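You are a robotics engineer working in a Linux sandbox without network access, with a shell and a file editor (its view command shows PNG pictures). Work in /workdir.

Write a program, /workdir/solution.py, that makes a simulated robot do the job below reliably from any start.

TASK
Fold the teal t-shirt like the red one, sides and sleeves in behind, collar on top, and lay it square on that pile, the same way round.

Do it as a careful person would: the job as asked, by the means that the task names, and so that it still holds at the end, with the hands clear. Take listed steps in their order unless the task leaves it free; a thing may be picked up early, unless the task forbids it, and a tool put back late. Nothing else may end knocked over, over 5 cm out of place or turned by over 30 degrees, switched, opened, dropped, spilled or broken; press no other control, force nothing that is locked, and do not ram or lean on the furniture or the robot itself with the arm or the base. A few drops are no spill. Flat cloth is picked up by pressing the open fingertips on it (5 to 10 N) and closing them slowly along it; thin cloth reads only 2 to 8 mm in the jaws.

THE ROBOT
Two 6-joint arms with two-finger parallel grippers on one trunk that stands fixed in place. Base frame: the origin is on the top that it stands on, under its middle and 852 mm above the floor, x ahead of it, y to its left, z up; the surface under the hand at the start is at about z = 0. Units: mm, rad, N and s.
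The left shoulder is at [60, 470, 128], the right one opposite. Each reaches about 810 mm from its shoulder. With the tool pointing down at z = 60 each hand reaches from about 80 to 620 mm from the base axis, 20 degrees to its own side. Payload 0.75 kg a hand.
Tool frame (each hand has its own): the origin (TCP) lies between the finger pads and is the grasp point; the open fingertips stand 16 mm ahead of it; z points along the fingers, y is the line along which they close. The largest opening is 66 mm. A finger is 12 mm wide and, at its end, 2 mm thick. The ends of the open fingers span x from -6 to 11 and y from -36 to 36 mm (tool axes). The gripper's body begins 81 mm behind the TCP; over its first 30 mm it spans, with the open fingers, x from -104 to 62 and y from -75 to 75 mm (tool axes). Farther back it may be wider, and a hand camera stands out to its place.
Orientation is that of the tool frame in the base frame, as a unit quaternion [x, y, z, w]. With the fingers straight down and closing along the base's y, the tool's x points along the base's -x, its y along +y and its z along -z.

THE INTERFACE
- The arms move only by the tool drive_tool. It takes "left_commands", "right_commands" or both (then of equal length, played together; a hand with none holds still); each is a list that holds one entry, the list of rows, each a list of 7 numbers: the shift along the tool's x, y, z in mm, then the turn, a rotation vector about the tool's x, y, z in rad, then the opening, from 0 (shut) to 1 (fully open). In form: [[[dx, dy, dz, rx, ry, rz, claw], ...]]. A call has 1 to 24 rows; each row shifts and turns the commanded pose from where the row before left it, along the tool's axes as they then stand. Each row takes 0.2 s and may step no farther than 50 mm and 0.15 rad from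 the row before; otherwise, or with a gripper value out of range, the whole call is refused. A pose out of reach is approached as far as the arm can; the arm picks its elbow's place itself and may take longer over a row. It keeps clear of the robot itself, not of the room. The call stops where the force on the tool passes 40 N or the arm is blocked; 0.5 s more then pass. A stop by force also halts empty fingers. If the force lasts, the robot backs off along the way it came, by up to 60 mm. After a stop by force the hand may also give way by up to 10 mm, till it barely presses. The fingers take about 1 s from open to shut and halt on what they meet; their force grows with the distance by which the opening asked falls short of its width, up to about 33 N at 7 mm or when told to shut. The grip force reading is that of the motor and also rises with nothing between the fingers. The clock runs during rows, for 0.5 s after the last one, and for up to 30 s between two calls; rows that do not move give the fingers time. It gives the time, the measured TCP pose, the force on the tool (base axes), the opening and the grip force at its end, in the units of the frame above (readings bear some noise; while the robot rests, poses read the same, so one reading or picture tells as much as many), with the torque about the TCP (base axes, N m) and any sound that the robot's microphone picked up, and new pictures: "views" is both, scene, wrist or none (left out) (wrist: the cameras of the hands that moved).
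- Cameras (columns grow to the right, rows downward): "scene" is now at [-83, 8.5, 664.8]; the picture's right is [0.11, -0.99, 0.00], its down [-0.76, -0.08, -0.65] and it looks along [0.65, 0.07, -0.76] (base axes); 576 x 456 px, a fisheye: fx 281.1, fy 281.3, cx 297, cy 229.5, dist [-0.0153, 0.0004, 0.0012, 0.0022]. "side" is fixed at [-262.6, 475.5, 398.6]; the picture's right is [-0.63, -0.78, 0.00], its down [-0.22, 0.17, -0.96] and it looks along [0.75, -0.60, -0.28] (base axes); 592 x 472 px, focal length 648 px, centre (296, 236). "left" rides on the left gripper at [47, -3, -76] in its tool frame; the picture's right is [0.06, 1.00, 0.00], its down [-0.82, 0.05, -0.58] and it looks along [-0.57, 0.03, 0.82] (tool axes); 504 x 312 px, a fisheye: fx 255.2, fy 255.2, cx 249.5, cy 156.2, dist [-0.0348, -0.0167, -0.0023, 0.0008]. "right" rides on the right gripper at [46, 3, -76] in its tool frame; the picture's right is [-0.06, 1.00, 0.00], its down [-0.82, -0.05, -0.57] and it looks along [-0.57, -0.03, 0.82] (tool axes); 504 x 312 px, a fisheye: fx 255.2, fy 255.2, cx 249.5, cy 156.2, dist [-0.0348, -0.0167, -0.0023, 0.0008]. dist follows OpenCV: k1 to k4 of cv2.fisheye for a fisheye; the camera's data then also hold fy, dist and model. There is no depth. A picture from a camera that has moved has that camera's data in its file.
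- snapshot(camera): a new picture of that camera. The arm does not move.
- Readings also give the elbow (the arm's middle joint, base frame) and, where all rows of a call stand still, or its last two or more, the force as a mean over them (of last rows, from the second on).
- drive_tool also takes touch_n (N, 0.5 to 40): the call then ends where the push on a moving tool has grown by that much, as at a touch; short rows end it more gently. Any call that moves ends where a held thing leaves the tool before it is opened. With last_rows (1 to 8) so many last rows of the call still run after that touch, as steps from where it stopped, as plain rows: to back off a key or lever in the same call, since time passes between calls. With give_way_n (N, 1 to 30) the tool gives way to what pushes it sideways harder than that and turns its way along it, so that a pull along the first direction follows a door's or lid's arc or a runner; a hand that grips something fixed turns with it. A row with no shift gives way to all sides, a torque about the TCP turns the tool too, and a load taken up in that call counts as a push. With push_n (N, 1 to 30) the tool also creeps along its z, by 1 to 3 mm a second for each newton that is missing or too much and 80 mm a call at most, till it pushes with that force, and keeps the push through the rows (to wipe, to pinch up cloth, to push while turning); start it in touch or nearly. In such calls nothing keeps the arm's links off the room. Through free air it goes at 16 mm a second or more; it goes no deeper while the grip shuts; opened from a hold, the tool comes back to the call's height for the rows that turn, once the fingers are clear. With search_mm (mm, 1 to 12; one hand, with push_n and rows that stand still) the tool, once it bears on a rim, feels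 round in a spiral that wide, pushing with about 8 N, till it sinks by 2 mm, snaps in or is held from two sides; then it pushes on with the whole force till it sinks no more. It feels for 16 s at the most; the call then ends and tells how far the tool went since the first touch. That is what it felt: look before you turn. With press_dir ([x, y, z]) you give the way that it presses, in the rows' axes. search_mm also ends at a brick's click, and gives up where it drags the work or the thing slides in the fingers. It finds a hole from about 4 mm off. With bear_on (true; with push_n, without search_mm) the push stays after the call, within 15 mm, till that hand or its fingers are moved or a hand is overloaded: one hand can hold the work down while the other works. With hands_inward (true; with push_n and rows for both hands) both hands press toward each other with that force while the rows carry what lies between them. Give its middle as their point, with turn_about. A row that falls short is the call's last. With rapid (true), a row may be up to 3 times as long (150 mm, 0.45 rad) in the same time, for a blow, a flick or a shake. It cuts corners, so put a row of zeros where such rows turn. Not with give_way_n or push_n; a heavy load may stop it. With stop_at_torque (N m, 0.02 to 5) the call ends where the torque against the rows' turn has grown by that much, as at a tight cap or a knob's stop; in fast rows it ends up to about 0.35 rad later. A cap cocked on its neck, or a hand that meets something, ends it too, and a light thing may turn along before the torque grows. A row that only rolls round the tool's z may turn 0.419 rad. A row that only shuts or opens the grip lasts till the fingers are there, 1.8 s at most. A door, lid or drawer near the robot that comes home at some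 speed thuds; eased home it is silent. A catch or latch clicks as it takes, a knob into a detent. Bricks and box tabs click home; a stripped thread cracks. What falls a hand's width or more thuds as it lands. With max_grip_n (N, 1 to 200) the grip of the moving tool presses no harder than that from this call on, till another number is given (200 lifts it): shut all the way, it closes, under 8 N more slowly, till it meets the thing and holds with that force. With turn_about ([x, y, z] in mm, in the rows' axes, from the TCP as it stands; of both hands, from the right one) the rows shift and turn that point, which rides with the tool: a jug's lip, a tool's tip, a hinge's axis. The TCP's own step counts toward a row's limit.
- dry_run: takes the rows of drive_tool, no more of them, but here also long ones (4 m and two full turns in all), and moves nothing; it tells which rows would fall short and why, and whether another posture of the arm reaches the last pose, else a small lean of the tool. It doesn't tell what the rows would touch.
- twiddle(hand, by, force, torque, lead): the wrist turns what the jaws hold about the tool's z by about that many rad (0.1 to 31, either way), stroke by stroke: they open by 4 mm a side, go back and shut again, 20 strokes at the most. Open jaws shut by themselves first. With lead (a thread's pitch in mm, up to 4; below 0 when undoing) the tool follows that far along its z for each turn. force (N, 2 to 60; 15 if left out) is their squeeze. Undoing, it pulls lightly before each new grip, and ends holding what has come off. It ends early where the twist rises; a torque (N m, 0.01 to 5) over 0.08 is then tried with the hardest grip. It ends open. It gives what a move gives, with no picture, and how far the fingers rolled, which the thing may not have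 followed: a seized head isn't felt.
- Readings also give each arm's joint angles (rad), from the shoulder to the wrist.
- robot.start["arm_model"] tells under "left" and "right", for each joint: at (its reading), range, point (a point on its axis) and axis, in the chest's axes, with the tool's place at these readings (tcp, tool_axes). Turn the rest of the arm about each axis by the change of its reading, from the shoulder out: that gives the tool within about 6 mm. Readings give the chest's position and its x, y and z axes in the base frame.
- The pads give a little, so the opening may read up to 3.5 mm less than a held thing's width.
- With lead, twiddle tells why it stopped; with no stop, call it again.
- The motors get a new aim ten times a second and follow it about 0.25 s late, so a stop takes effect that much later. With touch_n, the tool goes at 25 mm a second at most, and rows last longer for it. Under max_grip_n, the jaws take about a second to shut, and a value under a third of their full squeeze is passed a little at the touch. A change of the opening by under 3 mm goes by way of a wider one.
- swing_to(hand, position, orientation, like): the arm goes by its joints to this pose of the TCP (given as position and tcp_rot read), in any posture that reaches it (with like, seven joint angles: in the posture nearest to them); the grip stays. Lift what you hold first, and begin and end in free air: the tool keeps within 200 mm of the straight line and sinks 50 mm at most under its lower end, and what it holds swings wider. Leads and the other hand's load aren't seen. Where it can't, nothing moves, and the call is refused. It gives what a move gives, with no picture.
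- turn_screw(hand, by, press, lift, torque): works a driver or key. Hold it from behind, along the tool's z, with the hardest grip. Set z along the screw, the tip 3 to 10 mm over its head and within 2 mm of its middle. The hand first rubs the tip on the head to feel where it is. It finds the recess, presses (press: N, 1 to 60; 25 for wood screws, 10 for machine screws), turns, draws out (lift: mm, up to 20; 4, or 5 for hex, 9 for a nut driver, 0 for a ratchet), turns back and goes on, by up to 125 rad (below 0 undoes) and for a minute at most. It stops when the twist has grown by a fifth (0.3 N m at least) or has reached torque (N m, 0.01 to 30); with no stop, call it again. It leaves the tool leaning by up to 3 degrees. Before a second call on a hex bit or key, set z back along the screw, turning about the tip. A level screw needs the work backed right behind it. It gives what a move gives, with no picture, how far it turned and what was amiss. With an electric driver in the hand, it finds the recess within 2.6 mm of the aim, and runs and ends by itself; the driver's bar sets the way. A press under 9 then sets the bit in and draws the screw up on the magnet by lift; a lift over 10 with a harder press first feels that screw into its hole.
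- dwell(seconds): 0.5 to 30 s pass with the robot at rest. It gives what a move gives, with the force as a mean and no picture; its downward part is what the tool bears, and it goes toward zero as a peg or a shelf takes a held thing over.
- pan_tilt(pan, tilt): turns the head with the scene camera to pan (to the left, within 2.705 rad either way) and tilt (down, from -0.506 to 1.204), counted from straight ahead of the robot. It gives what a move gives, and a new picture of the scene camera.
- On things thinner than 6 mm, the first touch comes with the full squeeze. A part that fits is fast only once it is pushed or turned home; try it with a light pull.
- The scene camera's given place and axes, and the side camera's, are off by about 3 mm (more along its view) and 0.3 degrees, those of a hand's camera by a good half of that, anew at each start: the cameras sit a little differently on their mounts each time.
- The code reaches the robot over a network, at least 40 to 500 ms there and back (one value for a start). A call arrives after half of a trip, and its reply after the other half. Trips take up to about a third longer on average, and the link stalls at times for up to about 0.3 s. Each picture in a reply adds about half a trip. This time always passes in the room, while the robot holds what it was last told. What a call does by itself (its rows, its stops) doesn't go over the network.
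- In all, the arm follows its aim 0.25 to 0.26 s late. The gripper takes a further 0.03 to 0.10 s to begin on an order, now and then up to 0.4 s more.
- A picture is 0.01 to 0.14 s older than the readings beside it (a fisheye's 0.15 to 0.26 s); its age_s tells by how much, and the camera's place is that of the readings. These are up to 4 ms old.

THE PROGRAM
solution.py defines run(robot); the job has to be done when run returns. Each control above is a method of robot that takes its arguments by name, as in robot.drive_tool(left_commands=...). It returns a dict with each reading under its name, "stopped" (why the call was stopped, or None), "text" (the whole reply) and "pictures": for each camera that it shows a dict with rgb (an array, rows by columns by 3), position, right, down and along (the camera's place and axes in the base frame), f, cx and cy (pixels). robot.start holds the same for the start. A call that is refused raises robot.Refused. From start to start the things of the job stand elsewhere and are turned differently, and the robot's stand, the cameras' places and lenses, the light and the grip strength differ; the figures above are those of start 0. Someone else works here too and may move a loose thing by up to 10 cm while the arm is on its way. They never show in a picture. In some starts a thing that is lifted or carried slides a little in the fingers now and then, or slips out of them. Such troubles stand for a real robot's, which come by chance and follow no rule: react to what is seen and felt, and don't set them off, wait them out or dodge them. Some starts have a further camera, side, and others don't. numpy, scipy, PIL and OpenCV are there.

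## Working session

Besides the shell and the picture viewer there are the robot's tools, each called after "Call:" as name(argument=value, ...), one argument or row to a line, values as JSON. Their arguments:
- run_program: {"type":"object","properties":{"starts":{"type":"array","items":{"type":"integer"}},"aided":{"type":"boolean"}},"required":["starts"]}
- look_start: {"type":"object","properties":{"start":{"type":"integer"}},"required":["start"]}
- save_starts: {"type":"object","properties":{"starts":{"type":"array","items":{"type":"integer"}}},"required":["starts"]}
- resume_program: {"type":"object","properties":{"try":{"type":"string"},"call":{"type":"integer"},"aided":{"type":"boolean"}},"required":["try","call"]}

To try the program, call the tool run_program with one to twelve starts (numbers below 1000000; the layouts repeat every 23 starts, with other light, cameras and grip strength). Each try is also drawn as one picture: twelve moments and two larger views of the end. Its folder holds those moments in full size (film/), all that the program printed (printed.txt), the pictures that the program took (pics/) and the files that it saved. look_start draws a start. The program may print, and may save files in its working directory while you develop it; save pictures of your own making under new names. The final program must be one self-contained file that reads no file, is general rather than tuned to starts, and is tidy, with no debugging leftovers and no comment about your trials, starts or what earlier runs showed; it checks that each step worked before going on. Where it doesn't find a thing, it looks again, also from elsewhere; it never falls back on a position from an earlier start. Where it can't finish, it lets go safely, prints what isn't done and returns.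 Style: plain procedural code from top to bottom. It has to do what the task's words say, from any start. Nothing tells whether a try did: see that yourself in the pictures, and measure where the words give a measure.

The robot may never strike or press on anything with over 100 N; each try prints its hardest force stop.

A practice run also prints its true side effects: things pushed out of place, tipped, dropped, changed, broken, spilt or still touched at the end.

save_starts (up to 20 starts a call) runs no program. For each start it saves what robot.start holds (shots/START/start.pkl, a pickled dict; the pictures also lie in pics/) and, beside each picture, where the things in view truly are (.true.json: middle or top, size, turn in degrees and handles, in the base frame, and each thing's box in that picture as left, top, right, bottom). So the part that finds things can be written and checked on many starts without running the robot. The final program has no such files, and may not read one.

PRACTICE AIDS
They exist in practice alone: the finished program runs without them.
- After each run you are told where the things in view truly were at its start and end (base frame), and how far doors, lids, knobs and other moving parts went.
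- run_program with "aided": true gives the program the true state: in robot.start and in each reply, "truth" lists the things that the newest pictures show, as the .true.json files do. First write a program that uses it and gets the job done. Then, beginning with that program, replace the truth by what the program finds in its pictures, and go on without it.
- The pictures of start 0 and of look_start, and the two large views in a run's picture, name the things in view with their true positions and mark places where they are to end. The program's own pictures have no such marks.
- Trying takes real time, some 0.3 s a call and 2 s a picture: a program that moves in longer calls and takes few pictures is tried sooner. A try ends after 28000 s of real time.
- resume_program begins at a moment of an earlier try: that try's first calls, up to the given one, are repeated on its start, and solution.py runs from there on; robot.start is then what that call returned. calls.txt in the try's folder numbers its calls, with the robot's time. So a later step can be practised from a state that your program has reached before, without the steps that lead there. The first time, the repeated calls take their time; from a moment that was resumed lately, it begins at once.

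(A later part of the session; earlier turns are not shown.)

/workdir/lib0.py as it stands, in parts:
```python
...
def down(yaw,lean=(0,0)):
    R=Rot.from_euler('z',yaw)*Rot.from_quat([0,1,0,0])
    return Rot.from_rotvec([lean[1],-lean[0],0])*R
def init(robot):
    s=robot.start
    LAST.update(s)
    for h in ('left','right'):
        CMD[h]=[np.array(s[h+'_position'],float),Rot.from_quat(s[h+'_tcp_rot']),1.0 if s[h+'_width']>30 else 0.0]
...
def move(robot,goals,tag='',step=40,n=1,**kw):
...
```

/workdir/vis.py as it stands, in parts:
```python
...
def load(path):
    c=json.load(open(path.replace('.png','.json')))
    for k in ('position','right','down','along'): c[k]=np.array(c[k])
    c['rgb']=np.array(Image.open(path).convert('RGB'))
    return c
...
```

View /workdir/o.png

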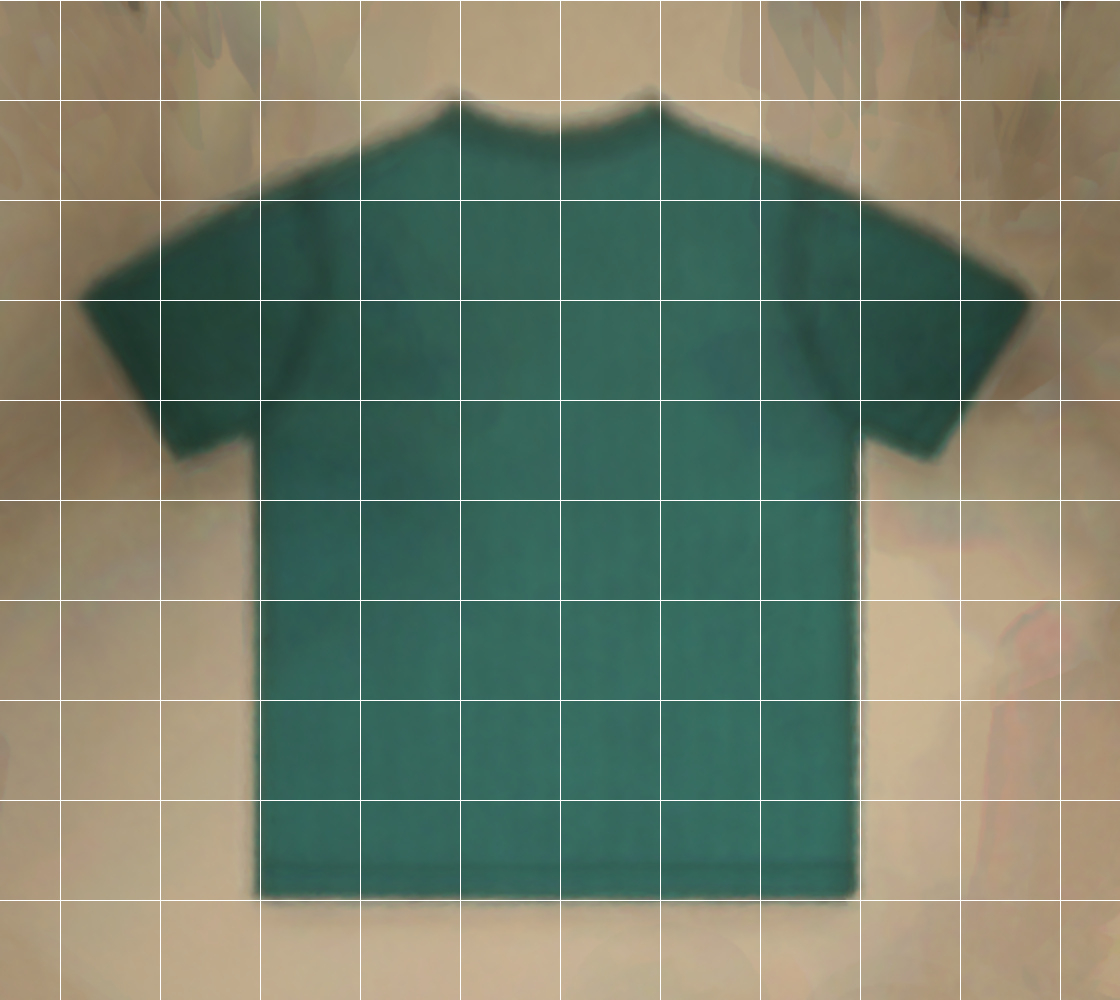

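```bash
cd /workdir; cat >> vis.py <<'E'
def rays(c,uv):
    uv=np.asarray(uv,float)
    x=(uv[...,0]-c['cx'])/c['f'];y=(uv[...,1]-c['cy'])/c.get('fy',c['f'])
    if c.get('model')=='fisheye':
        td=np.hypot(x,y)+1e-9;t=td.copy();k=c['dist']
        for _ in range(12): t=td/(1+k[0]*t**2+k[1]*t**4+k[2]*t**6+k[3]*t**8)
        x,y,z=x/td*np.sin(t),y/td*np.sin(t),np.cos(t)
    else: z=np.ones_like(x)
    return x[...,None]*c['right']+y[...,None]*c['down']+z[...,None]*c['along']
E
cat > cal2.py <<'E'
from vis import *
from scipy.optimize import least_squares
from scipy.spatial import cKDTree
from scipy.spatial.transform import Rotation as Rot
half=[(0,0),(0,150),(232,151),(220,190),(301,238),(335,180),(360,127),(393,60),(401,50),(390,30),(383,0)]
poly=np.array(half+[(s,-t) for s,t in half[::-1]],float)
pts=np.concatenate([np.linspace(a,b,int(np.linalg.norm(a-b)*4)+1) for a,b in zip(poly,poly[1:])])
def fit(c,T,tcp):
    k=np.array(T['own_corners'])[:,:2];o=(k[0]+k[1])/2;u=np.array(T['neck'])[:2]-o;u/=np.linalg.norm(u);v=np.array([-u[1],u[0]])
    tree=cKDTree(o+pts[:,:1]*u+pts[:,1:]*v)
    im=cv2.GaussianBlur(c['rgb'].astype(np.float32),(0,0),1)
    m=(((im[...,1]-im[...,0])/(im[...,1]+im[...,0]+20))>0.06).astype(np.uint8)
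    tab=cv2.dilate((im[...,0]>75).astype(np.uint8),np.ones((7,7)))
    e=(m>cv2.erode(m,np.ones((3,3))))&(tab>0)
    uv=np.argwhere(e)[:,::-1]; uv=uv[np.hypot(uv[:,0]-250,uv[:,1]-156)<245]
    d=rays(c,uv)
    def res(x):
        R=Rot.from_rotvec(np.radians(x[3:]));p=tcp+x[:3]+R.apply(c['position']-tcp);D=R.apply(d)
        P=p[:2]+D[:,:2]*((3-p[2])/D[:,2:])
        return np.r_[tree.query(P)[0],x*.02]
    r=least_squares(res,np.zeros(6),loss='soft_l1',f_scale=1.5,diff_step=None,x_scale=[5,5,5,1,1,1])
    return r.x,np.median(abs(r.fun)),len(uv)
if __name__=='__main__':
  for i in range(23):
    T=json.load(open(f'shots/{i}/pics/000_scene.true.json'))['things'][0]
    s=pickle.load(open(f'shots/{i}/start.pkl','rb'))
    for h in ('left','right'):
        x,e,n=fit(s['pictures'][h],T,np.array(s[h+'_position']))
        print(i,h,s[h+'_position'],x.round(1),round(e,2),n)
E
python3 cal2.py
```

```text
0 left [284.3, 211.8, 293.9] [ 7.9  7.2 -2.9  1.6 -0.7 -0.4] 0.87 583
0 right [348.1, -62.1, 206.7] [ 4.6  6.3  1.9 -1.5 -4.1  1.1] 0.98 582
1 left [311.4, 169.3, 257.1] [ 1.9 -4.1  2.8  0.9 -1.1 -0.8] 0.87 671
1 right [339.2, -102.3, 206.7] [-2.3  1.3  2.3  1.1 -2.2 -0.7] 0.97 537
2 left [369.0, 197.5, 207.2] [-1.6 -0.6  1.8 -1.  -0.2 -2.2] 0.99 663
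2 right [344.7, -82.1, 230.8] [ 5.  -3.3  1.   1.2  2.2 -0.2] 0.84 502
3 left [412.6, 276.7, 207.4] [-16.   15.9 -23.7  -1.8  -9.    0.5] 0.59 396
3 right [347.7, -68.3, 205.6] [13.  -9.2 -0.9 -1.6  3.2 -0.6] 0.8 442
4 left [335.8, 113.7, 207.2] [-3.  -8.1  5.  -1.  -0.4 -4.1] 0.98 653
4 right [265.6, -115.3, 207.4] [ 6.6  2.2  1.1 -0.8 -3.  -1.6] 1.06 599
5 left [292.6, 200.5, 299.3] [-7.9 -4.4  6.  -4.3  0.1  3.9] 1.07 617
5 right [336.2, -111.8, 206.9] [ 3.9 -9.1 -5.3  3.5  3.  -0.9] 0.99 578
6 left [339.8, 244.4, 265.1] [ 4.4 -3.   5.2  1.  -2.7  0.7] 1.04 570
6 right [349.0, -59.8, 205.3] [ 1.   0.3 -0.8  0.2 -2.4 -1.7] 0.83 584
7 left [323.0, 146.2, 277.3] [ 7.7 -7.   1.9  0.8 -3.9 -1. ] 0.96 583
7 right [316.3, -160.0, 207.1] [ 4.3  1.9 -3.   0.5 -2.1 -0.7] 0.76 516
8 left [364.4, 205.9, 207.7] [ 2.1  0.8  3.5 -0.7  0.6  0.7] 0.78 631
8 right [343.7, -84.2, 205.9] [ 9.7 -5.9 -5.3 -0.1 -1.4 -1.2] 0.7 513
9 left [371.7, 191.9, 207.4] [ 2.3 -1.5  1.9 -2.4  0.5  0.8] 0.93 599
9 right [344.9, -81.3, 226.3] [ 6.3 -5.5 -2.1  0.1 -0.2  2.1] 0.77 557
10 left [369.4, 196.8, 207.0] [-4.8  7.8  0.2 -4.7  0.8  1.6] 0.77 574
10 right [344.4, -81.8, 206.0] [ 2.5 -1.5  3.1 -2.5  0.3 -2. ] 0.84 392
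11 left [302.9, 184.5, 296.9] [ 0.6  1.2 -1.8 -2.7 -0.3 -0.5] 0.88 638
11 right [285.7, -46.7, 206.6] [ 2.2  0.2  3.9  0.7  0.8 -4.8] 0.76 687
12 left [332.4, 253.8, 272.7] [10.1 -5.7  0.6  1.5  1.4  1.4] 0.93 541
12 right [336.9, -107.9, 205.9] [ 110.3   24.  -228.9   29.2  -29.5    9.9] 0.74 419
13 left [386.8, 242.4, 207.7] [ 4.8 -3.8  0.4 -0.3 -2.3 -2.1] 1.0 618
13 right [346.2, -74.8, 205.8] [-2.8 -2.   0.1  3.8  1.2 -5.4] 0.8 620
14 left [307.9, 175.7, 235.2] [4.6 4.8 7.9 1.  3.  3.3] 0.93 467
14 right [337.5, -106.0, 206.5] [ 4.5 -1.   0.9  0.8  1.3  3.7] 0.83 559
15 left [375.7, 184.2, 206.4] [ 2.7  4.2  1.9  1.9 -1.4 -1.2] 1.03 654
15 right [333.6, -117.6, 247.6] [ 0.6  7.8  1.7  1.1 -4.1 -0.3] 0.76 537
16 left [321.3, 149.6, 249.2] [-0.4  2.8  6.1  0.9 -1.9 -6.2] 0.78 624
16 right [375.4, -184.4, 207.0] [-1.8 -2.4  0.5  4.5  2.6  2.2] 0.93 629
17 left [348.5, 231.4, 208.1] [-4.4 -8.6  3.2 -3.2 -1.7 -1.4] 0.96 625
17 right [343.5, -88.0, 234.9] [-5.5  4.2  5.6  5.5  2.  -2.3] 1.05 577
18 left [297.5, 192.7, 272.1] [ 2.  -4.5 -0.6 -1.3 -1.6 -0.7] 0.88 605
18 right [339.8, -99.5, 206.8] [ 3.8 -5.8  1.2 -0.2  2.3  1.4] 1.18 598
19 left [288.4, 206.1, 275.3] [ 1.1  0.6  4.  -1.3  0.3  4.4] 0.87 629
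19 right [342.1, -91.5, 205.8] [ 0.   0.9 -0.8  1.8 -0.9  0.1] 1.14 567
20 left [371.1, 192.7, 207.0] [-4.4 -1.2 -5.9  4.2 -2.9  0.3] 0.84 405
20 right [396.0, -469.6, 204.8] [  68.5  268.6 -254.1  -26.6  -12.9  -11.4] 0.04 46
21 left [300.6, 188.6, 259.0] [ 1.3 -0.9  3.3 -0.   0.4 -2.1] 1.1 544
21 right [338.9, -103.2, 248.1] [-4.4 -4.2  2.9 -1.1 -1.2 -2.6] 1.02 499
22 left [335.9, 250.4, 275.9] [ 9.5  5.3  4.5  4.  -0.2 -2.2] 0.94 531
22 right [339.5, -100.4, 247.7] [ 6.8 -6.8  2.1  2.2  4.2 -0.7] 0.8 579
```

```bash
cd /workdir; cat > e2.py <<'E'
import pickle
def run(robot):
    init(robot)
    out=[robot.start]
    D=np.radians
    move(robot,{'left':([330,250,200],down(0),1),'right':([330,-330,200],down(0),1)},'park')
    for h,sg in (('left',1),('right',-1)):
        for p,yaw,lean in [((330,130,200),0,(0,0)),((430,160,120),-40,(0,0)),((200,170,110),-90,(0,0)),((170,-60,100),-90,(0,0)),((380,-60,110),-30,(10,-20)),((190,-130,70),0,(0,-30)),((400,150,100),70,(0,0)),((300,100,150),-170,(0,0)),((480,60,80),-90,(20,-20)),((250,170,60),0,(0,-40))]:
            q=np.array(p,float);q[1]=q[1]*sg+(30 if sg>0 else 20)
            r=move(robot,{h:(q,down(D(yaw*sg),(D(lean[0]),D(lean[1]*sg))),1)},'go')
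            r=move(robot,{h:(None,None,None)},'rest',n=3,views='wrist')
            out.append(r)
        move(robot,{h:([330,330*sg,200],down(0),1)},'park')
    out.append(robot.pan_tilt(pan=0,tilt=1.0))
    pickle.dump(out,open('data.pkl','wb'))
    print(robot.dry_run(left_commands=[[[0,-600,0,0,0,0,1]]]))
    print(robot.dry_run(left_commands=[[[0,0,0,0,0,0,1]]]))
E
cat lib0.py e2.py > solution.py
```

```text
(no output)
```

Call:
run_program(
  starts=[0,5,19],
  aided=true,
)

```text
start 0: the program ran to its end; ended at 67 s after 46 calls; force stops 0; side effects: none; picture: runs/004_start0/film.png
truly, at the start (base frame, mm): teal t-shirt middle [343.0, 68.0, 2.0], its own corners (two of the hem, then the upper outer ends) [[157.0, -106.0, 2.0], [122.0, 193.0, 3.0], [416.0, 308.0, 3.0], [470.0, -149.0, 3.0]], the middle of its top edge [522.0, 89.0, 2.0], 100% lying open; folded red t-shirt middle [209.0, -267.0, 30.0], turned -91.0 degrees; folded blue t-shirt middle [215.0, -274.0, 10.0], turned -93.0 degrees
truly, at the end (base frame, mm): teal t-shirt middle [343.0, 68.0, 2.0], its own corners (two of the hem, then the upper outer ends) [[157.0, -106.0, 2.0], [122.0, 193.0, 3.0], [416.0, 308.0, 3.0], [470.0, -149.0, 3.0]], the middle of its top edge [522.0, 89.0, 2.0], 100% lying open; folded red t-shirt middle [209.0, -267.0, 30.0], turned -91.0 degrees; folded blue t-shirt middle [215.0, -274.0, 10.0], turned -93.0 degrees
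t [ 0.3  1.1 65.4] F [11.9, 14.8, 0.2] w 66.0 0.0 
59.8 rest right cmd [300. -80. 150.] err [ 55.6 -27.8 -36.9] rot [ 0.3  1.1 65.4] F [11.4, 13.5, -0.4] w 66.0 0.1 
60.6 go right cmd [480. -40.  80.] err [-125.   -67.4   33.3] rot [-31.6 -16.7 141.8] F [2.8, 3.7, -3.4] w 66.0 0.0 
61.8 rest right cmd [480. -40.  80.] err [-124.9  -67.3   33.6] rot [-31.6 -16.7 141.7] F [2.7, 4.0, -2.5] w 66.0 0.0 
62.7 go right cmd [ 250. -150.   60.] err [106.1  42.6  55.7] rot [ -23.8   43.9 -118.9] F [-3.3, -3.9, -6.5] w 66.0 0.1 
63.9 rest right cmd [ 250. -150.   60.] err [106.2  42.6  56.2] rot [ -23.8   43.9 -118.9] F [-1.7, -2.8, -5.5] w 66.0 0.1 
65.9 park right cmd [ 330. -330.  200.] err [-42.9 186.2 114.6] rot [ -22.    40.9 -120.3] F [1.3, 2.6, -7.0] w 66.0 0.0 
{'stopped': None, 'text': 'left hand would fall short: row 1 (row 1: joint 2 at its end (1 is at the shoulder); short by 156.0 mm and 0.0 rad; no clear posture reaches the last pose from here)', 'left hand would fall short': 'row 1 (row 1: joint 2 at its end (1 is at the shoulder); short by 156.0 mm and 0.0 rad; no clear posture reaches the last pose from here)', 'truth': [{'name': 'teal t-shirt', 'centre': [343.0, 68.0, 2.0], 'corners': [[416.0, 308.0, 3.0], [122.0, 193.0, 3.0], [157.0, -106.0, 2.0], [470.0, -149.0, 3.0]], 'top_z': 8.0, 'own_corners': [[157.0, -106.0, 2.0], [122.0, 193.0, 3.0], [416.0, 308.0, 3.0], [470.0, -149.0, 3.0]], 'lies_open': 1.0, 'neck': [522.0, 89.0, 2.0]}, {'name': 'folded red t-shirt', 'centre': [209.0, -267.0, 30.0], 'size': [180.0, 199.0, 20.0], 'yaw': -91.0, 'tilt': 0, 'foot_top_z': [20.0, 41.0]}, {'name': 'folded blue t-shirt', 'centre': [215.0, -274.0, 10.0], 'size': [180.0, 199.0, 20.0], 'yaw': -93.0, 'tilt': 0, 'foot_top_z': [-2.0, 22.0]}], 'pictures': {}}
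{'stopped': None, 'text': 'every row is in reach', 'every row is in reach': '', 'truth': [{'name': 'teal t-shirt', 'centre': [343.0, 68.0, 2.0], 'corners': [[416.0, 308.0, 3.0], [122.0, 193.0, 3.0], [157.0, -106.0, 2.0], [470.0, -149.0, 3.0]], 'top_z': 8.0, 'own_corners': [[157.0, -106.0, 2.0], [122.0, 193.0, 3.0], [416.0, 308.0, 3.0], [470.0, -149.0, 3.0]], 'lies_open': 1.0, 'neck': [522.0, 89.0, 2.0]}, {'name': 'folded red t-shirt', 'centre': [209.0, -267.0, 30.0], 'size': [180.0, 199.0, 20.0], 'yaw': -91.0, 'tilt': 0, 'foot_top_z': [20.0, 41.0]}, {'name': 'folded blue t-shirt', 'centre': [215.0, -274.0, 10.0], 'size': [180.0, 199.0, 20.0], 'yaw': -93.0, 'tilt': 0, 'foot_top_z': [-2.0, 22.0]}], 'pictures': {}}

start 5: the program ran to its end; ended at 70 s after 46 calls; force stops 0; side effects: none; picture: runs/004_start5/film.png
truly, at the start (base frame, mm): teal t-shirt middle [330.0, 115.0, 2.0], its own corners (two of the hem, then the upper outer ends) [[104.0, -2.0, 2.0], [151.0, 296.0, 3.0], [465.0, 327.0, 3.0], [394.0, -128.0, 3.0]], the middle of its top edge [508.0, 87.0, 2.0], 100% lying open; folded red t-shirt middle [275.0, -298.0, 30.0], turned -56.0 degrees; folded blue t-shirt middle [282.0, -303.0, 10.0], turned -59.0 degrees
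truly, at the end (base frame, mm): teal t-shirt middle [330.0, 115.0, 2.0], its own corners (two of the hem, then the upper outer ends) [[104.0, -2.0, 2.0], [151.0, 296.0, 3.0], [465.0, 327.0, 3.0], [394.0, -128.0, 3.0]], the middle of its top edge [508.0, 87.0, 2.0], 100% lying open; folded red t-shirt middle [275.0, -298.0, 30.0], turned -56.0 degrees; folded blue t-shirt middle [282.0, -303.0, 10.0], turned -59.0 degrees
-38.7] rot [-0.1  1.5 65.3] F [7.2, 9.0, -4.8] w 66.0 0.0 
61.9 rest right cmd [300. -80. 150.] err [ 58.5 -28.  -38.4] rot [-0.1  1.5 65.4] F [7.5, 9.0, -3.6] w 66.0 0.1 
62.8 go right cmd [480. -40.  80.] err [-122.3  -67.4   31.9] rot [-31.7 -16.1 141.7] F [8.6, 10.0, -1.5] w 66.0 0.1 
64.0 rest right cmd [480. -40.  80.] err [-122.3  -67.4   32.2] rot [-31.7 -16.1 141.7] F [7.9, 8.8, -2.1] w 66.0 0.0 
65.0 go right cmd [ 250. -150.   60.] err [107.3  42.5  52.3] rot [ -24.2   43.5 -119.1] F [-1.8, -1.3, -7.8] w 66.0 0.1 
66.2 rest right cmd [ 250. -150.   60.] err [107.4  42.6  53.2] rot [ -24.2   43.5 -119.1] F [0.9, 1.8, -3.7] w 66.0 0.1 
68.4 park right cmd [ 330. -330.  200.] err [-42.8 188.  112.9] rot [ -22.    39.9 -120.1] F [-1.1, 0.9, -8.7] w 66.0 0.0 
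{'stopped': None, 'text': 'left hand would fall short: row 1 (row 1: joint 2 at its end (1 is at the shoulder); short by 160.0 mm and 0.0 rad; no clear posture reaches the last pose from here)', 'left hand would fall short': 'row 1 (row 1: joint 2 at its end (1 is at the shoulder); short by 160.0 mm and 0.0 rad; no clear posture reaches the last pose from here)', 'truth': [{'name': 'teal t-shirt', 'centre': [330.0, 115.0, 2.0], 'corners': [[151.0, 296.0, 3.0], [104.0, -2.0, 2.0], [394.0, -128.0, 3.0], [465.0, 327.0, 3.0]], 'top_z': 8.0, 'own_corners': [[104.0, -2.0, 2.0], [151.0, 296.0, 3.0], [465.0, 327.0, 3.0], [394.0, -128.0, 3.0]], 'lies_open': 1.0, 'neck': [508.0, 87.0, 2.0]}, {'name': 'folded red t-shirt', 'centre': [275.0, -298.0, 30.0], 'size': [180.0, 199.0, 20.0], 'yaw': -56.0, 'tilt': 0, 'foot_top_z': [20.0, 41.0]}, {'name': 'folded blue t-shirt', 'centre': [282.0, -303.0, 10.0], 'size': [180.0, 199.0, 20.0], 'yaw': -59.0, 'tilt': 0, 'foot_top_z': [-2.0, 22.0]}], 'pictures': {}}
{'stopped': None, 'text': 'every row is in reach', 'every row is in reach': '', 'truth': [{'name': 'teal t-shirt', 'centre': [330.0, 115.0, 2.0], 'corners': [[151.0, 296.0, 3.0], [104.0, -2.0, 2.0], [394.0, -128.0, 3.0], [465.0, 327.0, 3.0]], 'top_z': 8.0, 'own_corners': [[104.0, -2.0, 2.0], [151.0, 296.0, 3.0], [465.0, 327.0, 3.0], [394.0, -128.0, 3.0]], 'lies_open': 1.0, 'neck': [508.0, 87.0, 2.0]}, {'name': 'folded red t-shirt', 'centre': [275.0, -298.0, 30.0], 'size': [180.0, 199.0, 20.0], 'yaw': -56.0, 'tilt': 0, 'foot_top_z': [20.0, 41.0]}, {'name': 'folded blue t-shirt', 'centre': [282.0, -303.0, 10.0], 'size': [180.0, 199.0, 20.0], 'yaw': -59.0, 'tilt': 0, 'foot_top_z': [-2.0, 22.0]}], 'pictures': {}}

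start 19: the program ran to its end; ended at 69 s after 46 calls; force stops 0; side effects: none; picture: runs/004_start19/film.png
truly, at the start (base frame, mm): teal t-shirt middle [346.0, 108.0, 2.0], its own corners (two of the hem, then the upper outer ends) [[125.0, -19.0, 2.0], [159.0, 281.0, 3.0], [472.0, 326.0, 3.0], [421.0, -132.0, 3.0]], the middle of its top edge [525.0, 89.0, 2.0], 100% lying open; folded red t-shirt middle [204.0, -285.0, 30.0], turned -112.0 degrees; folded blue t-shirt middle [203.0, -294.0, 10.0], turned -115.0 degrees
truly, at the end (base frame, mm): teal t-shirt middle [346.0, 108.0, 2.0], its own corners (two of the hem, then the upper outer ends) [[125.0, -19.0, 2.0], [159.0, 281.0, 3.0], [472.0, 326.0, 3.0], [421.0, -132.0, 3.0]], the middle of its top edge [525.0, 89.0, 2.0], 100% lying open; folded red t-shirt middle [204.0, -285.0, 30.0], turned -112.0 degrees; folded blue t-shirt middle [203.0, -294.0, 10.0], turned -115.0 degrees
  0.9 65.2] F [13.5, 15.5, -0.5] w 66.0 0.1 
61.2 rest right cmd [300. -80. 150.] err [ 58.  -27.1 -37.2] rot [-0.   0.9 65.2] F [11.2, 12.8, -0.8] w 66.0 0.0 
62.1 go right cmd [480. -40.  80.] err [-124.3  -66.9   32.9] rot [-31.4 -16.4 141.7] F [-1.6, -0.9, -5.4] w 66.0 0.1 
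63.3 rest right cmd [480. -40.  80.] err [-124.1  -66.9   33.3] rot [-31.4 -16.4 141.7] F [-0.1, 0.3, -5.2] w 66.0 0.0 
64.2 go right cmd [ 250. -150.   60.] err [107.4  42.4  53.9] rot [ -24.1   44.3 -119.2] F [-2.9, -2.6, -5.4] w 66.0 0.2 
65.4 rest right cmd [ 250. -150.   60.] err [107.6  42.3  54.4] rot [ -24.1   44.3 -119.2] F [-4.6, -4.9, -6.5] w 66.0 0.1 
67.5 park right cmd [ 330. -330.  200.] err [-42.6 188.2 112.6] rot [ -22.    40.4 -120.2] F [-1.5, 1.2, -8.1] w 66.0 0.0 
{'stopped': None, 'text': 'left hand would fall short: row 1 (row 1: joint 2 at its end (1 is at the shoulder); short by 158.0 mm and 0.0 rad; no clear posture reaches the last pose from here)', 'left hand would fall short': 'row 1 (row 1: joint 2 at its end (1 is at the shoulder); short by 158.0 mm and 0.0 rad; no clear posture reaches the last pose from here)', 'truth': [{'name': 'teal t-shirt', 'centre': [346.0, 108.0, 2.0], 'corners': [[159.0, 281.0, 3.0], [125.0, -19.0, 2.0], [421.0, -132.0, 3.0], [472.0, 326.0, 3.0]], 'top_z': 8.0, 'own_corners': [[125.0, -19.0, 2.0], [159.0, 281.0, 3.0], [472.0, 326.0, 3.0], [421.0, -132.0, 3.0]], 'lies_open': 1.0, 'neck': [525.0, 89.0, 2.0]}, {'name': 'folded red t-shirt', 'centre': [204.0, -285.0, 30.0], 'size': [180.0, 199.0, 20.0], 'yaw': -112.0, 'tilt': 0, 'foot_top_z': [20.0, 41.0]}, {'name': 'folded blue t-shirt', 'centre': [203.0, -294.0, 10.0], 'size': [180.0, 199.0, 20.0], 'yaw': -115.0, 'tilt': 0, 'foot_top_z': [-2.0, 22.0]}], 'pictures': {}}
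{'stopped': None, 'text': 'every row is in reach', 'every row is in reach': '', 'truth': [{'name': 'teal t-shirt', 'centre': [346.0, 108.0, 2.0], 'corners': [[159.0, 281.0, 3.0], [125.0, -19.0, 2.0], [421.0, -132.0, 3.0], [472.0, 326.0, 3.0]], 'top_z': 8.0, 'own_corners': [[125.0, -19.0, 2.0], [159.0, 281.0, 3.0], [472.0, 326.0, 3.0], [421.0, -132.0, 3.0]], 'lies_open': 1.0, 'neck': [525.0, 89.0, 2.0]}, {'name': 'folded red t-shirt', 'centre': [204.0, -285.0, 30.0], 'size': [180.0, 199.0, 20.0], 'yaw': -112.0, 'tilt': 0, 'foot_top_z': [20.0, 41.0]}, {'name': 'folded blue t-shirt', 'centre': [203.0, -294.0, 10.0], 'size': [180.0, 199.0, 20.0], 'yaw': -115.0, 'tilt': 0, 'foot_top_z': [-2.0, 22.0]}], 'pictures': {}}
```

```bash
cd /workdir; ls -l --time-style=full-iso runs/*/data.pkl; cat runs/*4_start0/printed.txt | cut -c1-400
```

```text
-rw-r--r-- 1 agent agent 12867540 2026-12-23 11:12:24.884645849 +0000 runs/004_start0/data.pkl
-rw-r--r-- 1 agent agent 12867582 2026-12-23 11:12:26.840645761 +0000 runs/004_start19/data.pkl
-rw-r--r-- 1 agent agent 12867257 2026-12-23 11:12:29.644645635 +0000 runs/004_start5/data.pkl
2.0 park left cmd [330. 250. 200.] err [-0.5 -1.4  0.3] rot [ 0.1  0.2 -0.2] F [6.9, -5.9, 5.6] w 66.0 0.1 
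2.0 park right cmd [ 330. -330.  200.] err [ 1.6  1.  -2. ] rot [ 0.3  0.6 -0.1] F [9.9, 6.1, 4.7] w 66.0 0.1 
3.2 go left cmd [330. 160. 200.] err [-0.1  4.1  2.6] rot [-0.5 -0.3 -0.2] F [-9.7, 11.5, -7.4] w 66.0 0.1 
4.5 rest left cmd [330. 160. 200.] err [0.1 3.  3. ] rot [-0.5 -0.3 -0.1] F [-9.3, 12.5, -8.1] w 66.0 0.3 
6.2 go left cmd [430. 190. 120.] err [-4.3  0.4  3.3] rot [-0.1  0.   0.4] F [-12.4, 9.4, -2.5] w 66.0 0.0 
7.4 rest left cmd [430. 190. 120.] err [-2.8  0.   2.7] rot [-0.1  0.   0.1] F [-12.4, 7.9, -1.8] w 66.0 0.0 
9.4 go left cmd [200. 200. 110.] err [ 4.  -0.5 -4.1] rot [0.6 0.  0.9] F [5.7, -11.6, 0.8] w 66.0 0.1 
10.6 rest left cmd [200. 200. 110.] err [ 2.8  0.1 -4.4] rot [0.6 0.  0.5] F [3.8, -6.8, -0.6] w 66.0 0.2 
12.4 go left cmd [170. -30. 100.] err [ 4.   4.7 -2.1] rot [ 0.  -0.3  0.2] F [-3.0, 17.8, -3.0] w 66.0 0.0 
13.6 rest left cmd [170. -30. 100.] err [ 4.2  2.6 -2.5] rot [ 0.  -0.3  0.2] F [-4.3, 19.9, -3.3] w 66.0 0.0 
15.9 go left cmd [380. -30. 110.] err [0.  2.3 1.1] rot [ 0.6  0.1 -0.2] F [-11.2, 15.3, -1.2] w 66.0 0.0 
17.1 rest left cmd [380. -30. 110.] err [0.7 1.7 1.4] rot [ 0.4  0.1 -0.2] F [-8.0, 12.0, -1.2] w 66.0 0.2 
19.0 go left cmd [ 190. -100.   70.] err [  3.8   2.6 -18.5] rot [ 2.1 -0.1 -0.2] F [5.5, -19.5, -2.1] w 66.0 0.0 
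20.2 rest left cmd [ 190. -100.   70.] err [  3.    2.5 -18.7] rot [2.1 0.1 0.1] F [6.5, -17.9, -2.5] w 66.0 0.1 
22.8 go left cmd [400. 180. 100.] err [-2.3 -0.9 -1.5] rot [-0.2  0.3 -0.6] F [-8.9, 7.7, -4.4] w 66.0 0.0 
24.0 rest left cmd [400. 180. 100.] err [-1.5 -0.2 -0.7] rot [-0.2  0.3 -0.4] F [-8.5, 8.2, -4.3] w 66.0 0.1 
26.2 go left cmd [300. 130. 150.] err [ 55.5  25.8 -35. ] rot [  0.2   1.  -61.7] F [11.4, -10.7, -1.1] w 66.0 0.0 
27.4 rest left cmd [300. 130. 150.] err [ 55.2  25.9 -34.9] rot [  0.2   1.  -61.6] F [9.3, -9.6, -2.1] w 66.0 0.0 
28.3 go left cmd [480.  90.  80.] err [-126.7   65.1   34.8] rot [  31.7  -15.1 -138.1] F [-0.1, -2.5, -3.9] w 66.0 0.0 
29.5 rest left cmd [480.  90.  80.] err [-126.6   65.    35.1] rot [  31.6  -15.1 -137.9] F [1.7, -2.5, -3.8] w 66.0 0.2 
30.5 go left cmd [250. 200.  60.] err [104.9 -43.7  55.6] rot [ 22.8  45.4 122.7] F [-0.7, -0.4, -4.5] w 66.0 0.0 
31.7 rest left cmd [250. 200.  60.] err [105.1 -43.7  56. ] rot [ 22.7  45.4 122.7] F [-0.2, -0.4, -4.1] w 66.0 0.0 
33.5 park left cmd [330. 330. 200.] err [ -23.4 -113.8  105.3] rot [ 22.8  45.7 122.9] F [-0.4, -0.9, -6.9] w 66.0 0.0 
35.3 go right cmd [ 330. -110.  200.] err [-1.1 -1.3  3.5] rot [ 0.8 -0.5 -0.1] F [-9.1, -12.1, -7.2] w 66.0 0.0 
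36.5 rest right cmd [ 330. -110.  200.] err [-1.   0.   3.3] rot [ 0.7 -0.3 -0.1] F [-8.2, -12.1, -6.5] w 66.0 0.1 
38.2 go right cmd [ 430. -140.  120.] err [-1.9 -0.5  4.1] rot [ 0.3  0.2 -0.3] F [-13.6, -10.2, -2.4] w 66.0 0.0 
39.5 rest right cmd [ 430. -140.  120.] err [-0.8  0.2  3.5] rot [ 0.4  0.3 -0.1] F [-12.0, -9.8, -0.7] w 66.0 0.0 
41.8 go right cmd [ 200. -150.  110.] err [ 1.2 -0.5 -5.4] rot [-0.8  0.2 -0. ] F [6.1, 12.7, -0.1] w 66.0 0.0 
43.0 rest right cmd [ 200. -150.  110.] err [ 1.1 -0.6 -5.1] rot [-0.8  0.2 -0. ] F [6.3, 11.7, -0.1] w 66.0 0.1 
44.8 go right cmd [170.  80. 100.] err [ 3.2 -1.7  3.8] rot [ 0.4 -0.4  0.2] F [-4.2, -21.7, -4.0] w 66.0 0.0 
46.0 rest right cmd [170.  80. 100.] err [3.3 0.  3.8] rot [ 0.4 -0.4  0.2] F [-4.8, -26.6, -6.0] w 66.0 0.1 
48.3 go right cmd [380.  80. 110.] err [-0.5 -0.9  6. ] rot [0.  0.  0.5] F [-13.3, -22.0, -3.3] w 66.0 0.1 
49.5 rest right cmd [380.  80. 110.] err [ 0.2 -1.   5.9] rot [-0.   0.   0.1] F [-9.3, -15.0, -1.3] w 66.0 0.1 
51.3 go right cmd [190. 150.  70.] err [  2.7  -4.7 -19.2] rot [-2.3 -0.3  0.5] F [6.9, 24.6, -3.6] w 66.0 0.0 
52.5 rest right cmd [190. 150.  70.] err [  2.3  -4.6 -19.1] rot [-2.2 -0.2  0.4] F [7.2, 23.4, -1.7] w 66.0 0.0 
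55.2 go right cmd [ 400. -130.  100.] err [-3.2  0.  -7.7] rot [-0.2  1.   0.4] F [-3.4, -3.3, -5.9] w 66.0 0.0 
56.4 rest right cmd [ 400. -130.  100.] err [-3.1 -0.5 -7.2] rot [-0.2  1.1  0.2] F [-1.2, -0.5, -4.9] w 66.0 0.1 
58.6 go right cmd [300. -80. 150.] err [ 55.8 -27.6 -37. ] rot [ 0.3  1.1 65.4] F [11.9, 14.8, 0.2] w 66.0 0.0 
59.8 rest right cmd [300. -80. 150.] err [ 55.6 -27.8 -36.9] rot [ 0.3  1.1 65.4] F [11.4, 13.5, -0.4] w 66.0 0.1 
60.6 go right cmd [480. -40.  80.] err [-125.   -67.4   33.3] rot [-31.6 -16.7 141.8] F [2.8, 3.7, -3.4] w 66.0 0.0 
61.8 rest right cmd [480. -40.  80.] err [-124.9  -67.3   33.6] rot [-31.6 -16.7 141.7] F [2.7, 4.0, -2.5] w 66.0 0.0 
62.7 go right cmd [ 250. -150.   60.] err [106.1  42.6  55.7] rot [ -23.8   43.9 -118.9] F [-3.3, -3.9, -6.5] w 66.0 0.1 
63.9 rest right cmd [ 250. -150.   60.] err [106.2  42.6  56.2] rot [ -23.8   43.9 -118.9] F [-1.7, -2.8, -5.5] w 66.0 0.1 
65.9 park right cmd [ 330. -330.  200.] err [-42.9 186.2 114.6] rot [ -22.    40.9 -120.3] F [1.3, 2.6, -7.0] w 66.0 0.0 
{'stopped': None, 'text': 'left hand would fall short: row 1 (row 1: joint 2 at its end (1 is at the shoulder); short by 156.0 mm and 0.0 rad; no clear posture reaches the last pose from here)', 'left hand would fall short': 'row 1 (row 1: joint 2 at its end (1 is at the shoulder); short by 156.0 mm and 0.0 rad; no clear posture reaches the last pose from here)', 'truth': [{'name': 'teal t-shirt',
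{'stopped': None, 'text': 'every row is in reach', 'every row is in reach': '', 'truth': [{'name': 'teal t-shirt', 'centre': [343.0, 68.0, 2.0], 'corners': [[416.0, 308.0, 3.0], [122.0, 193.0, 3.0], [157.0, -106.0, 2.0], [470.0, -149.0, 3.0]], 'top_z': 8.0, 'own_corners': [[157.0, -106.0, 2.0], [122.0, 193.0, 3.0], [416.0, 308.0, 3.0], [470.0, -149.0, 3.0]], 'lies_open': 1.0, 'neck': [522.0, 89.0,
```

```bash
cd /workdir; cat > kin.py <<'E'
import numpy as np
from scipy.spatial.transform import Rotation as Rot
J=[0,1,3,4,5,6]
def fk(m,q):
    R=np.eye(3);t=np.array([0,0,128.1]);ax=[];pt=[]
    for k,j in enumerate(J):
        a=np.array(m['axis'][j]);p=np.array(m['point'][j])
        ax.append(R@a);pt.append(R@p+t)
        Q=Rot.from_rotvec(a*(q[k]-m['at'][j])).as_matrix()
        t=t+R@(p-Q@p);R=R@Q
    p=R@m['tcp']+t
    ax=np.array(ax);pt=np.array(pt)
    return p,R@np.array(m['tool_axes']).T,np.vstack([np.cross(ax,p-pt).T,ax.T])
def ik(m,p,R,q):
    q=np.array(q,float)
    for _ in range(30):
        p0,R0,Jm=fk(m,q)
        q+=np.linalg.solve(Jm,np.r_[p-p0,Rot.from_matrix(R@R0.T).as_rotvec()])*.7
    return q
E
cat > an1.py <<'E'
from kin import *
from lib0 import down
from cal2 import *
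np.set_printoptions(suppress=True,linewidth=200)
D=np.radians
for st in (0,5,19):
    out=pickle.load(open(f'runs/004_start{st}/data.pkl','rb'));k=1
    T=out[0]['truth'][0]
    for h,sg in (('left',1),('right',-1)):
        m=out[0]['arm_model'][h]
        for i,(p,yaw,lean) in enumerate([((330,130,200),0,(0,0)),((430,160,120),-40,(0,0)),((200,170,110),-90,(0,0)),((170,-60,100),-90,(0,0)),((380,-60,110),-30,(10,-20)),((190,-130,70),0,(0,-30)),((400,150,100),70,(0,0)),((300,100,150),-170,(0,0)),((480,60,80),-90,(20,-20)),((250,170,60),0,(0,-40))]):
            q=np.array(p,float);q[1]=q[1]*sg+(30 if sg>0 else 20)
            r=out[k];k+=1
            qm=np.array(r[h+'_joint angles'])[J]
            p0,R0,Jm=fk(m,qm)
            x,e,n=fit(r['pictures'][h],T,p0)
            if i>6: print(' '*100,x.round(1),round(e,1),n);continue
            qc=ik(m,q,down(D(yaw*sg),(D(lean[0]),D(lean[1]*sg))).as_matrix(),qm)
            tau=Jm.T@np.r_[np.array(r[h+'_contact_force'])/1000,r[h+'_ft_torque']]
            print(st,h,(p0-r[h+'_position']).round(1),((qc-qm)*1000).round(0),tau.round(2),'|',x.round(1),round(e,1),n)
print(out[8]['text'])
E
python3 an1.py
```

```text
0 left [0.  0.3 0.4] [ 6. 15. -9. -1.  3.  7.] [-0.46  1.73  5.31 -0.17  2.71 -0.06] | [ 8.8  3.8 -2.4  2.1 -0.5 -0.7] 1.0 608
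0 left [-0.  -0.1 -0.2] [-3. 10. -7. -2. -3. -4.] [0.55 1.18 4.62 0.21 3.19 0.02] | [-17.4  -2.3  23.5   6.9  -1.7   1.6] 0.8 366
0 left [ 0.1  0.  -0.1] [  6. -16.   2.   5.   5.  -4.] [-0.05  0.09 -2.3  -0.14 -1.48  0.  ] | [ 7.   3.8 -1.6  1.8 -1.4 -1.9] 0.7 1138
0 left [ 0.2 -0.3  0.7] [  7.   7. -18.   5.  14.   3.] [-0.09  1.88  5.63  0.05  3.66 -0.05] | [  7.5 -44.2  12.7  25.6  -1.1  -0.1] 0.9 334
0 left [-0.1  0.1 -0.5] [  2.  -0.   5.   2. -13.   5.] [ 0.19  1.4   4.17 -0.13  3.2  -0.06] | [ 64.5   4.6 -23.6  -5.3  13.5 -13.3] 2.3 610
0 left [ 0.1 -0.3  0.7] [  4. -35.   8.  12.  -8.  -2.] [-1.21  0.41 -4.25  0.02 -2.78  0.01] | [ 2.5 -2.7 -7.4  4.2 -2.3 -1.8] 0.2 657
0 left [0.3 0.3 0.3] [ 1.  2. -4. -6.  1.  9.] [-0.32  1.86  4.24 -0.06  1.96  0.01] | [-7.  10.3 -9.7  1.2 -6.1 -3.6] 0.6 714
                                                                                                     [ 9.6  6.7 -7.3  2.1  0.4 -1.4] 0.6 575
                                                                                                     [ 8.5  6.6 -7.   2.1  0.1 -1.5] 0.6 546
                                                                                                     [ 7.9  6.4 -6.6  2.1  0.  -1.6] 0.6 569
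0 right [-0.5  0.3  0.4] [-2. 13. -7. -2.  8. -4.] [-0.25  1.5   4.46 -0.05  2.61 -0.04] | [ 6.5  4.4  1.8 -1.5 -4.   1.7] 0.8 530
0 right [-0.2 -0.2 -0.2] [ 2.  5.  3. -9. -7.  1.] [0.31 0.88 4.35 0.06 3.55 0.03] | [30.  -3.2 -2.3  0.5  7.2  2.8] 2.4 873
0 right [-0.6  0.2 -0. ] [ -1. -15.  -0.   5.   1.  -1.] [-0.32  0.02 -3.91 -0.25 -2.35 -0.05] | [ 1.   3.8  2.9 -0.4 -4.7  3.2] 1.8 1147
0 right [-0.  -0.2 -0.2] [3. 6. 1. 7. 0. 6.] [-0.34  3.64  6.42 -0.03  5.01 -0.03] | [-1.   7.4  5.6 -0.7 -4.7  2.4] 0.4 371
0 right [ 0.4 -0.1  0.9] [  2.   4.  15.  -1. -18.   2.] [0.33 1.41 3.91 0.15 3.74 0.02] | [-13.   18.7   0.5  -3.1  -7.6  -0.9] 0.7 540
0 right [-0.7 -0.3 -0.6] [  3. -27.  -4.   9.  -9.   8.] [-1.22 -0.4  -5.16 -0.17 -3.79 -0.1 ] | [-7.4  7.2  2.3 -1.1 -5.1  2.8] 0.7 653
0 right [ 0.2 -0.1  0.1] [  1.  -9. -10. -11.   3.   8.] [0.23 2.19 1.54 0.14 0.03 0.01] | [ -5.4  -3.9 -27.5  -1.5 -15.2   4.7] 0.6 443
                                                                                                     [ 5.5  0.8 -2.1 -0.4 -4.2  2.9] 0.4 507
                                                                                                     [ 4.9  0.1 -2.5 -0.1 -4.4  2.8] 0.5 445
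                                                                                                     [ 4.7 -2.1 -3.   0.8 -4.6  2.4] 0.6 512
5 left [0.3 0.3 0.2] [ -1.  15. -14.  -1.   3.  -2.] [-0.44  0.84  4.79 -0.19  2.84 -0.03] | [-6.6 -7.1  4.9 -3.9  0.2  4.8] 0.9 666
5 left [0.1 0.1 0.4] [-0.  7. -4. -5. -5. -2.] [0.66 1.19 5.09 0.18 3.55 0.02] | [-1.1 -7.2  2.1 -3.9 -0.6  5.7] 1.2 543
5 left [-0.1  0.  -0.1] [  2. -23.  15.   2.  -9.  -4.] [-0.66 -0.11 -4.46 -0.4  -2.52  0.02] | [ -8.8 -27.9  19.7   1.9  -1.    4.3] 6.3 1126
5 left [ 0.2 -0.1 -0.1] [-4.  1. -4.  5.  5. -4.] [-0.01  1.23  5.03  0.05  3.53 -0.01] | [ 73.7 -34.6 -98.6  -8.5 -11.7   6.2] 0.2 549
5 left [-0.5 -0.5  0.9] [ -2.   5.   2.  -2. -13.   5.] [ 0.87  1.7   5.72  0.05  4.32 -0.07] | [-11.5 -42.5 -31.2  -0.  -10.5  12.4] 1.1 364
5 left [-0.4  0.2 -0.2] [  6. -26.   4.   5. -10.   8.] [-0.47 -0.55 -4.91  0.03 -2.98 -0.13] | [ 83.2   0.9 -87.6 -29.9   4.9 -90.3] 0.3 415
5 left [ 0.7  0.1 -0.1] [ 3. -2. -4. -8. -2.  9.] [ 0.13  1.41  4.04  0.06  2.06 -0.01] | [-1.8 -2.4  1.4 -5.1 -0.2  5.4] 0.8 591
                                                                                                     [-69.3  10.5  13.3 -10.2 -10.7  -2.2] 3.3 981
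                                                                                                     [-7.2 -1.4  4.5 -5.7 -0.4  5.1] 0.8 824
                                                                                                     [-19.2  -0.7   7.8  -6.3  -2.4   3.7] 1.3 895
5 right [-0.1 -0.1 -0.3] [ 2. 17. -7. -2. -2.  1.] [-0.18  1.51  5.    0.01  3.01  0.  ] | [ 7.3 -8.1 -1.5  3.   4.1 -0.7] 0.9 556
5 right [ 0.  -0.4  0.2] [  0.  21. -23.  -3.   4.  -2.] [0.53 1.54 5.14 0.14 3.74 0.04] | [ -5.6  -6.9 -12.8   4.8   2.3  -4.7] 4.6 1005
5 right [-0.2 -0.2 -0. ] [ 11. -22.   1.   5.   8.  -1.] [-0.12 -0.   -4.3  -0.15 -2.57 -0.  ] | [-5.8 -4.   4.1  1.6  2.2 -2.4] 2.0 1036
5 right [-0.  -0.3 -0.5] [  6.   2.  16.   5. -12.   3.] [-0.38  3.7   6.64 -0.04  5.32 -0.07] | [ 4.4 -0.3 14.8 -1.2  3.1  0.5] 0.4 508
5 right [-0.  -0.2  0.1] [  2.  12. -17.  -0.   3.   9.] [ 0.07 -0.81  0.28  0.09  0.9  -0.01] | [-15.9  10.6  13.7  -2.4   0.1  -4.8] 0.6 574
5 right [ 0.7 -0.4 -0.4] [  5. -32.   7.  10. -12.   1.] [-0.93 -0.47 -5.27 -0.07 -3.91 -0.05] | [-23.7 -30.4  36.3  -0.8   4.6  -1.3] 3.3 588
5 right [ 0.4 -0.2  0.1] [  5. -10.  -4.  -4.   2.  13.] [0.19 2.46 3.27 0.16 1.2  0.03] | [ 73.2  11.3 -85.2   8.  -75.3  47.3] 0.1 323
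                                                                                                     [-11.5 -27.7 -16.2  16.1  -3.   -1.2] 0.6 621
                                                                                                     [-10.6 -25.3 -14.2  14.6  -2.5  -1.1] 0.6 621
                                                                                                     [ -9.6 -23.3 -12.2  13.3  -1.9  -1.1] 0.5 617
19 left [0.3 0.5 0.4] [ 1.  1.  3.  3. -2.  1.] [-0.69  1.5   4.96 -0.26  2.65 -0.04] | [ 0.3 -0.9  3.3 -1.1  0.2  4.7] 0.9 631
19 left [ 0.  -0.4  0.2] [-0.  5. -5. -3. -3. -0.] [ 0.2   1.86  5.11 -0.06  3.31 -0.01] | [ 2.  -0.2 -0.1 -2.  -0.3  4.4] 1.0 612
19 left [-0.1 -0.3  0.3] [  1. -19.   5.   5.   2.  -8.] [-0.35 -0.26 -4.19 -0.17 -2.24  0.03] | [  1.  -16.3  18.1   3.4  -0.7   3.8] 3.1 1201
19 left [-0.3  0.1 -0.2] [ 0.  1. -3.  7. -2. -2.] [-0.3   2.04  5.79 -0.    3.8  -0.02] | [  3.5 -19.    6.4   7.6   1.3   4.3] 0.6 579
19 left [-0.3 -0.3  0.9] [-2. -0.  2.  3. -9.  5.] [0.03 1.   3.36 0.02 2.64 0.  ] | [ 10.2 -10.7   2.    1.1   4.    5.4] 0.5 362
19 left [ 0.2  0.4 -0.7] [ -1. -32.   9.  22.  -5. -11.] [-0.54 -0.27 -4.18 -0.01 -2.56 -0.08] | [ 2.7 -0.   1.3 -2.   2.4  3.9] 0.3 386
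19 left [ 0.1  0.2 -0.2] [ -4.   5. -15.  -2.   6.   4.] [0.13 1.91 4.58 0.1  2.21 0.01] | [ 1.8  3.7 -0.7 -2.2  0.4  4.6] 0.7 575
                                                                                                     [-31.6   5.5   8.1  -4.2  -4.9   1.8] 2.2 907
                                                                                                     [ 3.9  2.7 -0.9 -1.9  1.1  5.6] 0.8 704
                                                                                                     [ 3.7  2.8 -1.  -1.9  1.   5.6] 0.8 706
19 right [-0.   0.2 -0. ] [ 2.  8. -4. -1.  1.  3.] [-0.14  1.84  5.29 -0.02  3.08 -0.02] | [ 0.3  0.7 -2.8  2.1 -1.1 -0. ] 1.1 547
19 right [-0.1  0.5  0.9] [ 0.  5.  6. -3. -8. -1.] [0.54 1.53 5.24 0.22 3.89 0.05] | [-0.9  4.1 -2.7  1.9 -1.6 -0.3] 1.1 739
19 right [-0.2  0.2  0.1] [  1. -13.   8.   7.  -3.  -8.] [-0.45  0.02 -4.1  -0.11 -2.44  0.08] | [-3.5  6.9  2.2  2.  -0.8  0.5] 0.8 815
19 right [ 0.  -0.3 -0.8] [ -2.  16. -23.  10.   8.  -3.] [-0.48  3.01  6.44 -0.04  5.31 -0.07] | [-2.7  8.4 10.3  0.4  0.1  1.1] 0.4 442
19 right [0.8 0.1 0.7] [ -3.   4.   8.   6. -12.  -1.] [ 0.86  2.84  5.75  0.14  4.84 -0.02] | [-14.8  20.    7.3  -1.8  -3.3  -3.4] 0.7 558
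19 right [-0.3 -0.  -0.5] [  1. -39.  14.  11.  -9.   4.] [-0.77 -0.49 -4.71 -0.06 -3.49 -0.07] | [ -1.3 -13.3  27.3  -0.5   2.3   1.1] 1.6 923
19 right [-0.3 -0.3 -0.4] [ -2. -14.  -5.  -8.   1.   2.] [0.52 2.9  2.73 0.32 0.51 0.03] | [ 69.4 -73.3 -98.2 -29.9 -50.5   2.8] 0.1 410
                                                                                                     [-2.5  0.9 -4.4  2.5  0.4 -0. ] 0.8 678
                                                                                                     [-2.9 -1.3 -5.7  3.4  0.1 -0.2] 1.0 746
                                                                                                     [-2.6  0.1 -5.3  2.7  0.3 -0.1] 0.9 707
clock: 28.0
left_position: [354.2, 155.0, 115.1]
left_tcp_rot: [0.893, -0.45, -0.006, -0.003]
left_contact_force: [12.2, -10.2, -1.1]
left_mean force: [12.28, -10.74, -0.82]
left_ft_torque: [-0.23, -0.26, -0.34]
left_width: 66.0
left_grip_force: 0.0
left_joint angles: [0.82, 0.298, 0.0, 1.552, -0.002, 1.304, 3.028]
left_elbow: [159.1, 364.0, 397.0]
right_position: [328.7, -329.8, 197.4]
right_tcp_rot: [0.002, 1.0, 0.002, -0.005]
right_contact_force: [3.7, 2.7, 0.4]
right_mean force: [3.81, 1.92, -0.06]
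right_ft_torque: [-0.04, 0.05, -0.02]
right_width: 66.0
right_grip_force: 0.0
right_joint angles: [0.476, -0.173, 0.0, 1.868, 0.009, 1.456, 0.476]
right_elbow: [65.9, -466.9, 434.0]
left joints allow a turn about the tool's z of: [6.109, 0.0]
chest position: [-0.1, -0.1, 128.2]
chest axes: [[1.0, 0.0, 0.0], [0.0, 1.0, 0.0], [0.0, 0.0, 1.0]]
head pan, tilt: [-0.061, 0.817]
```

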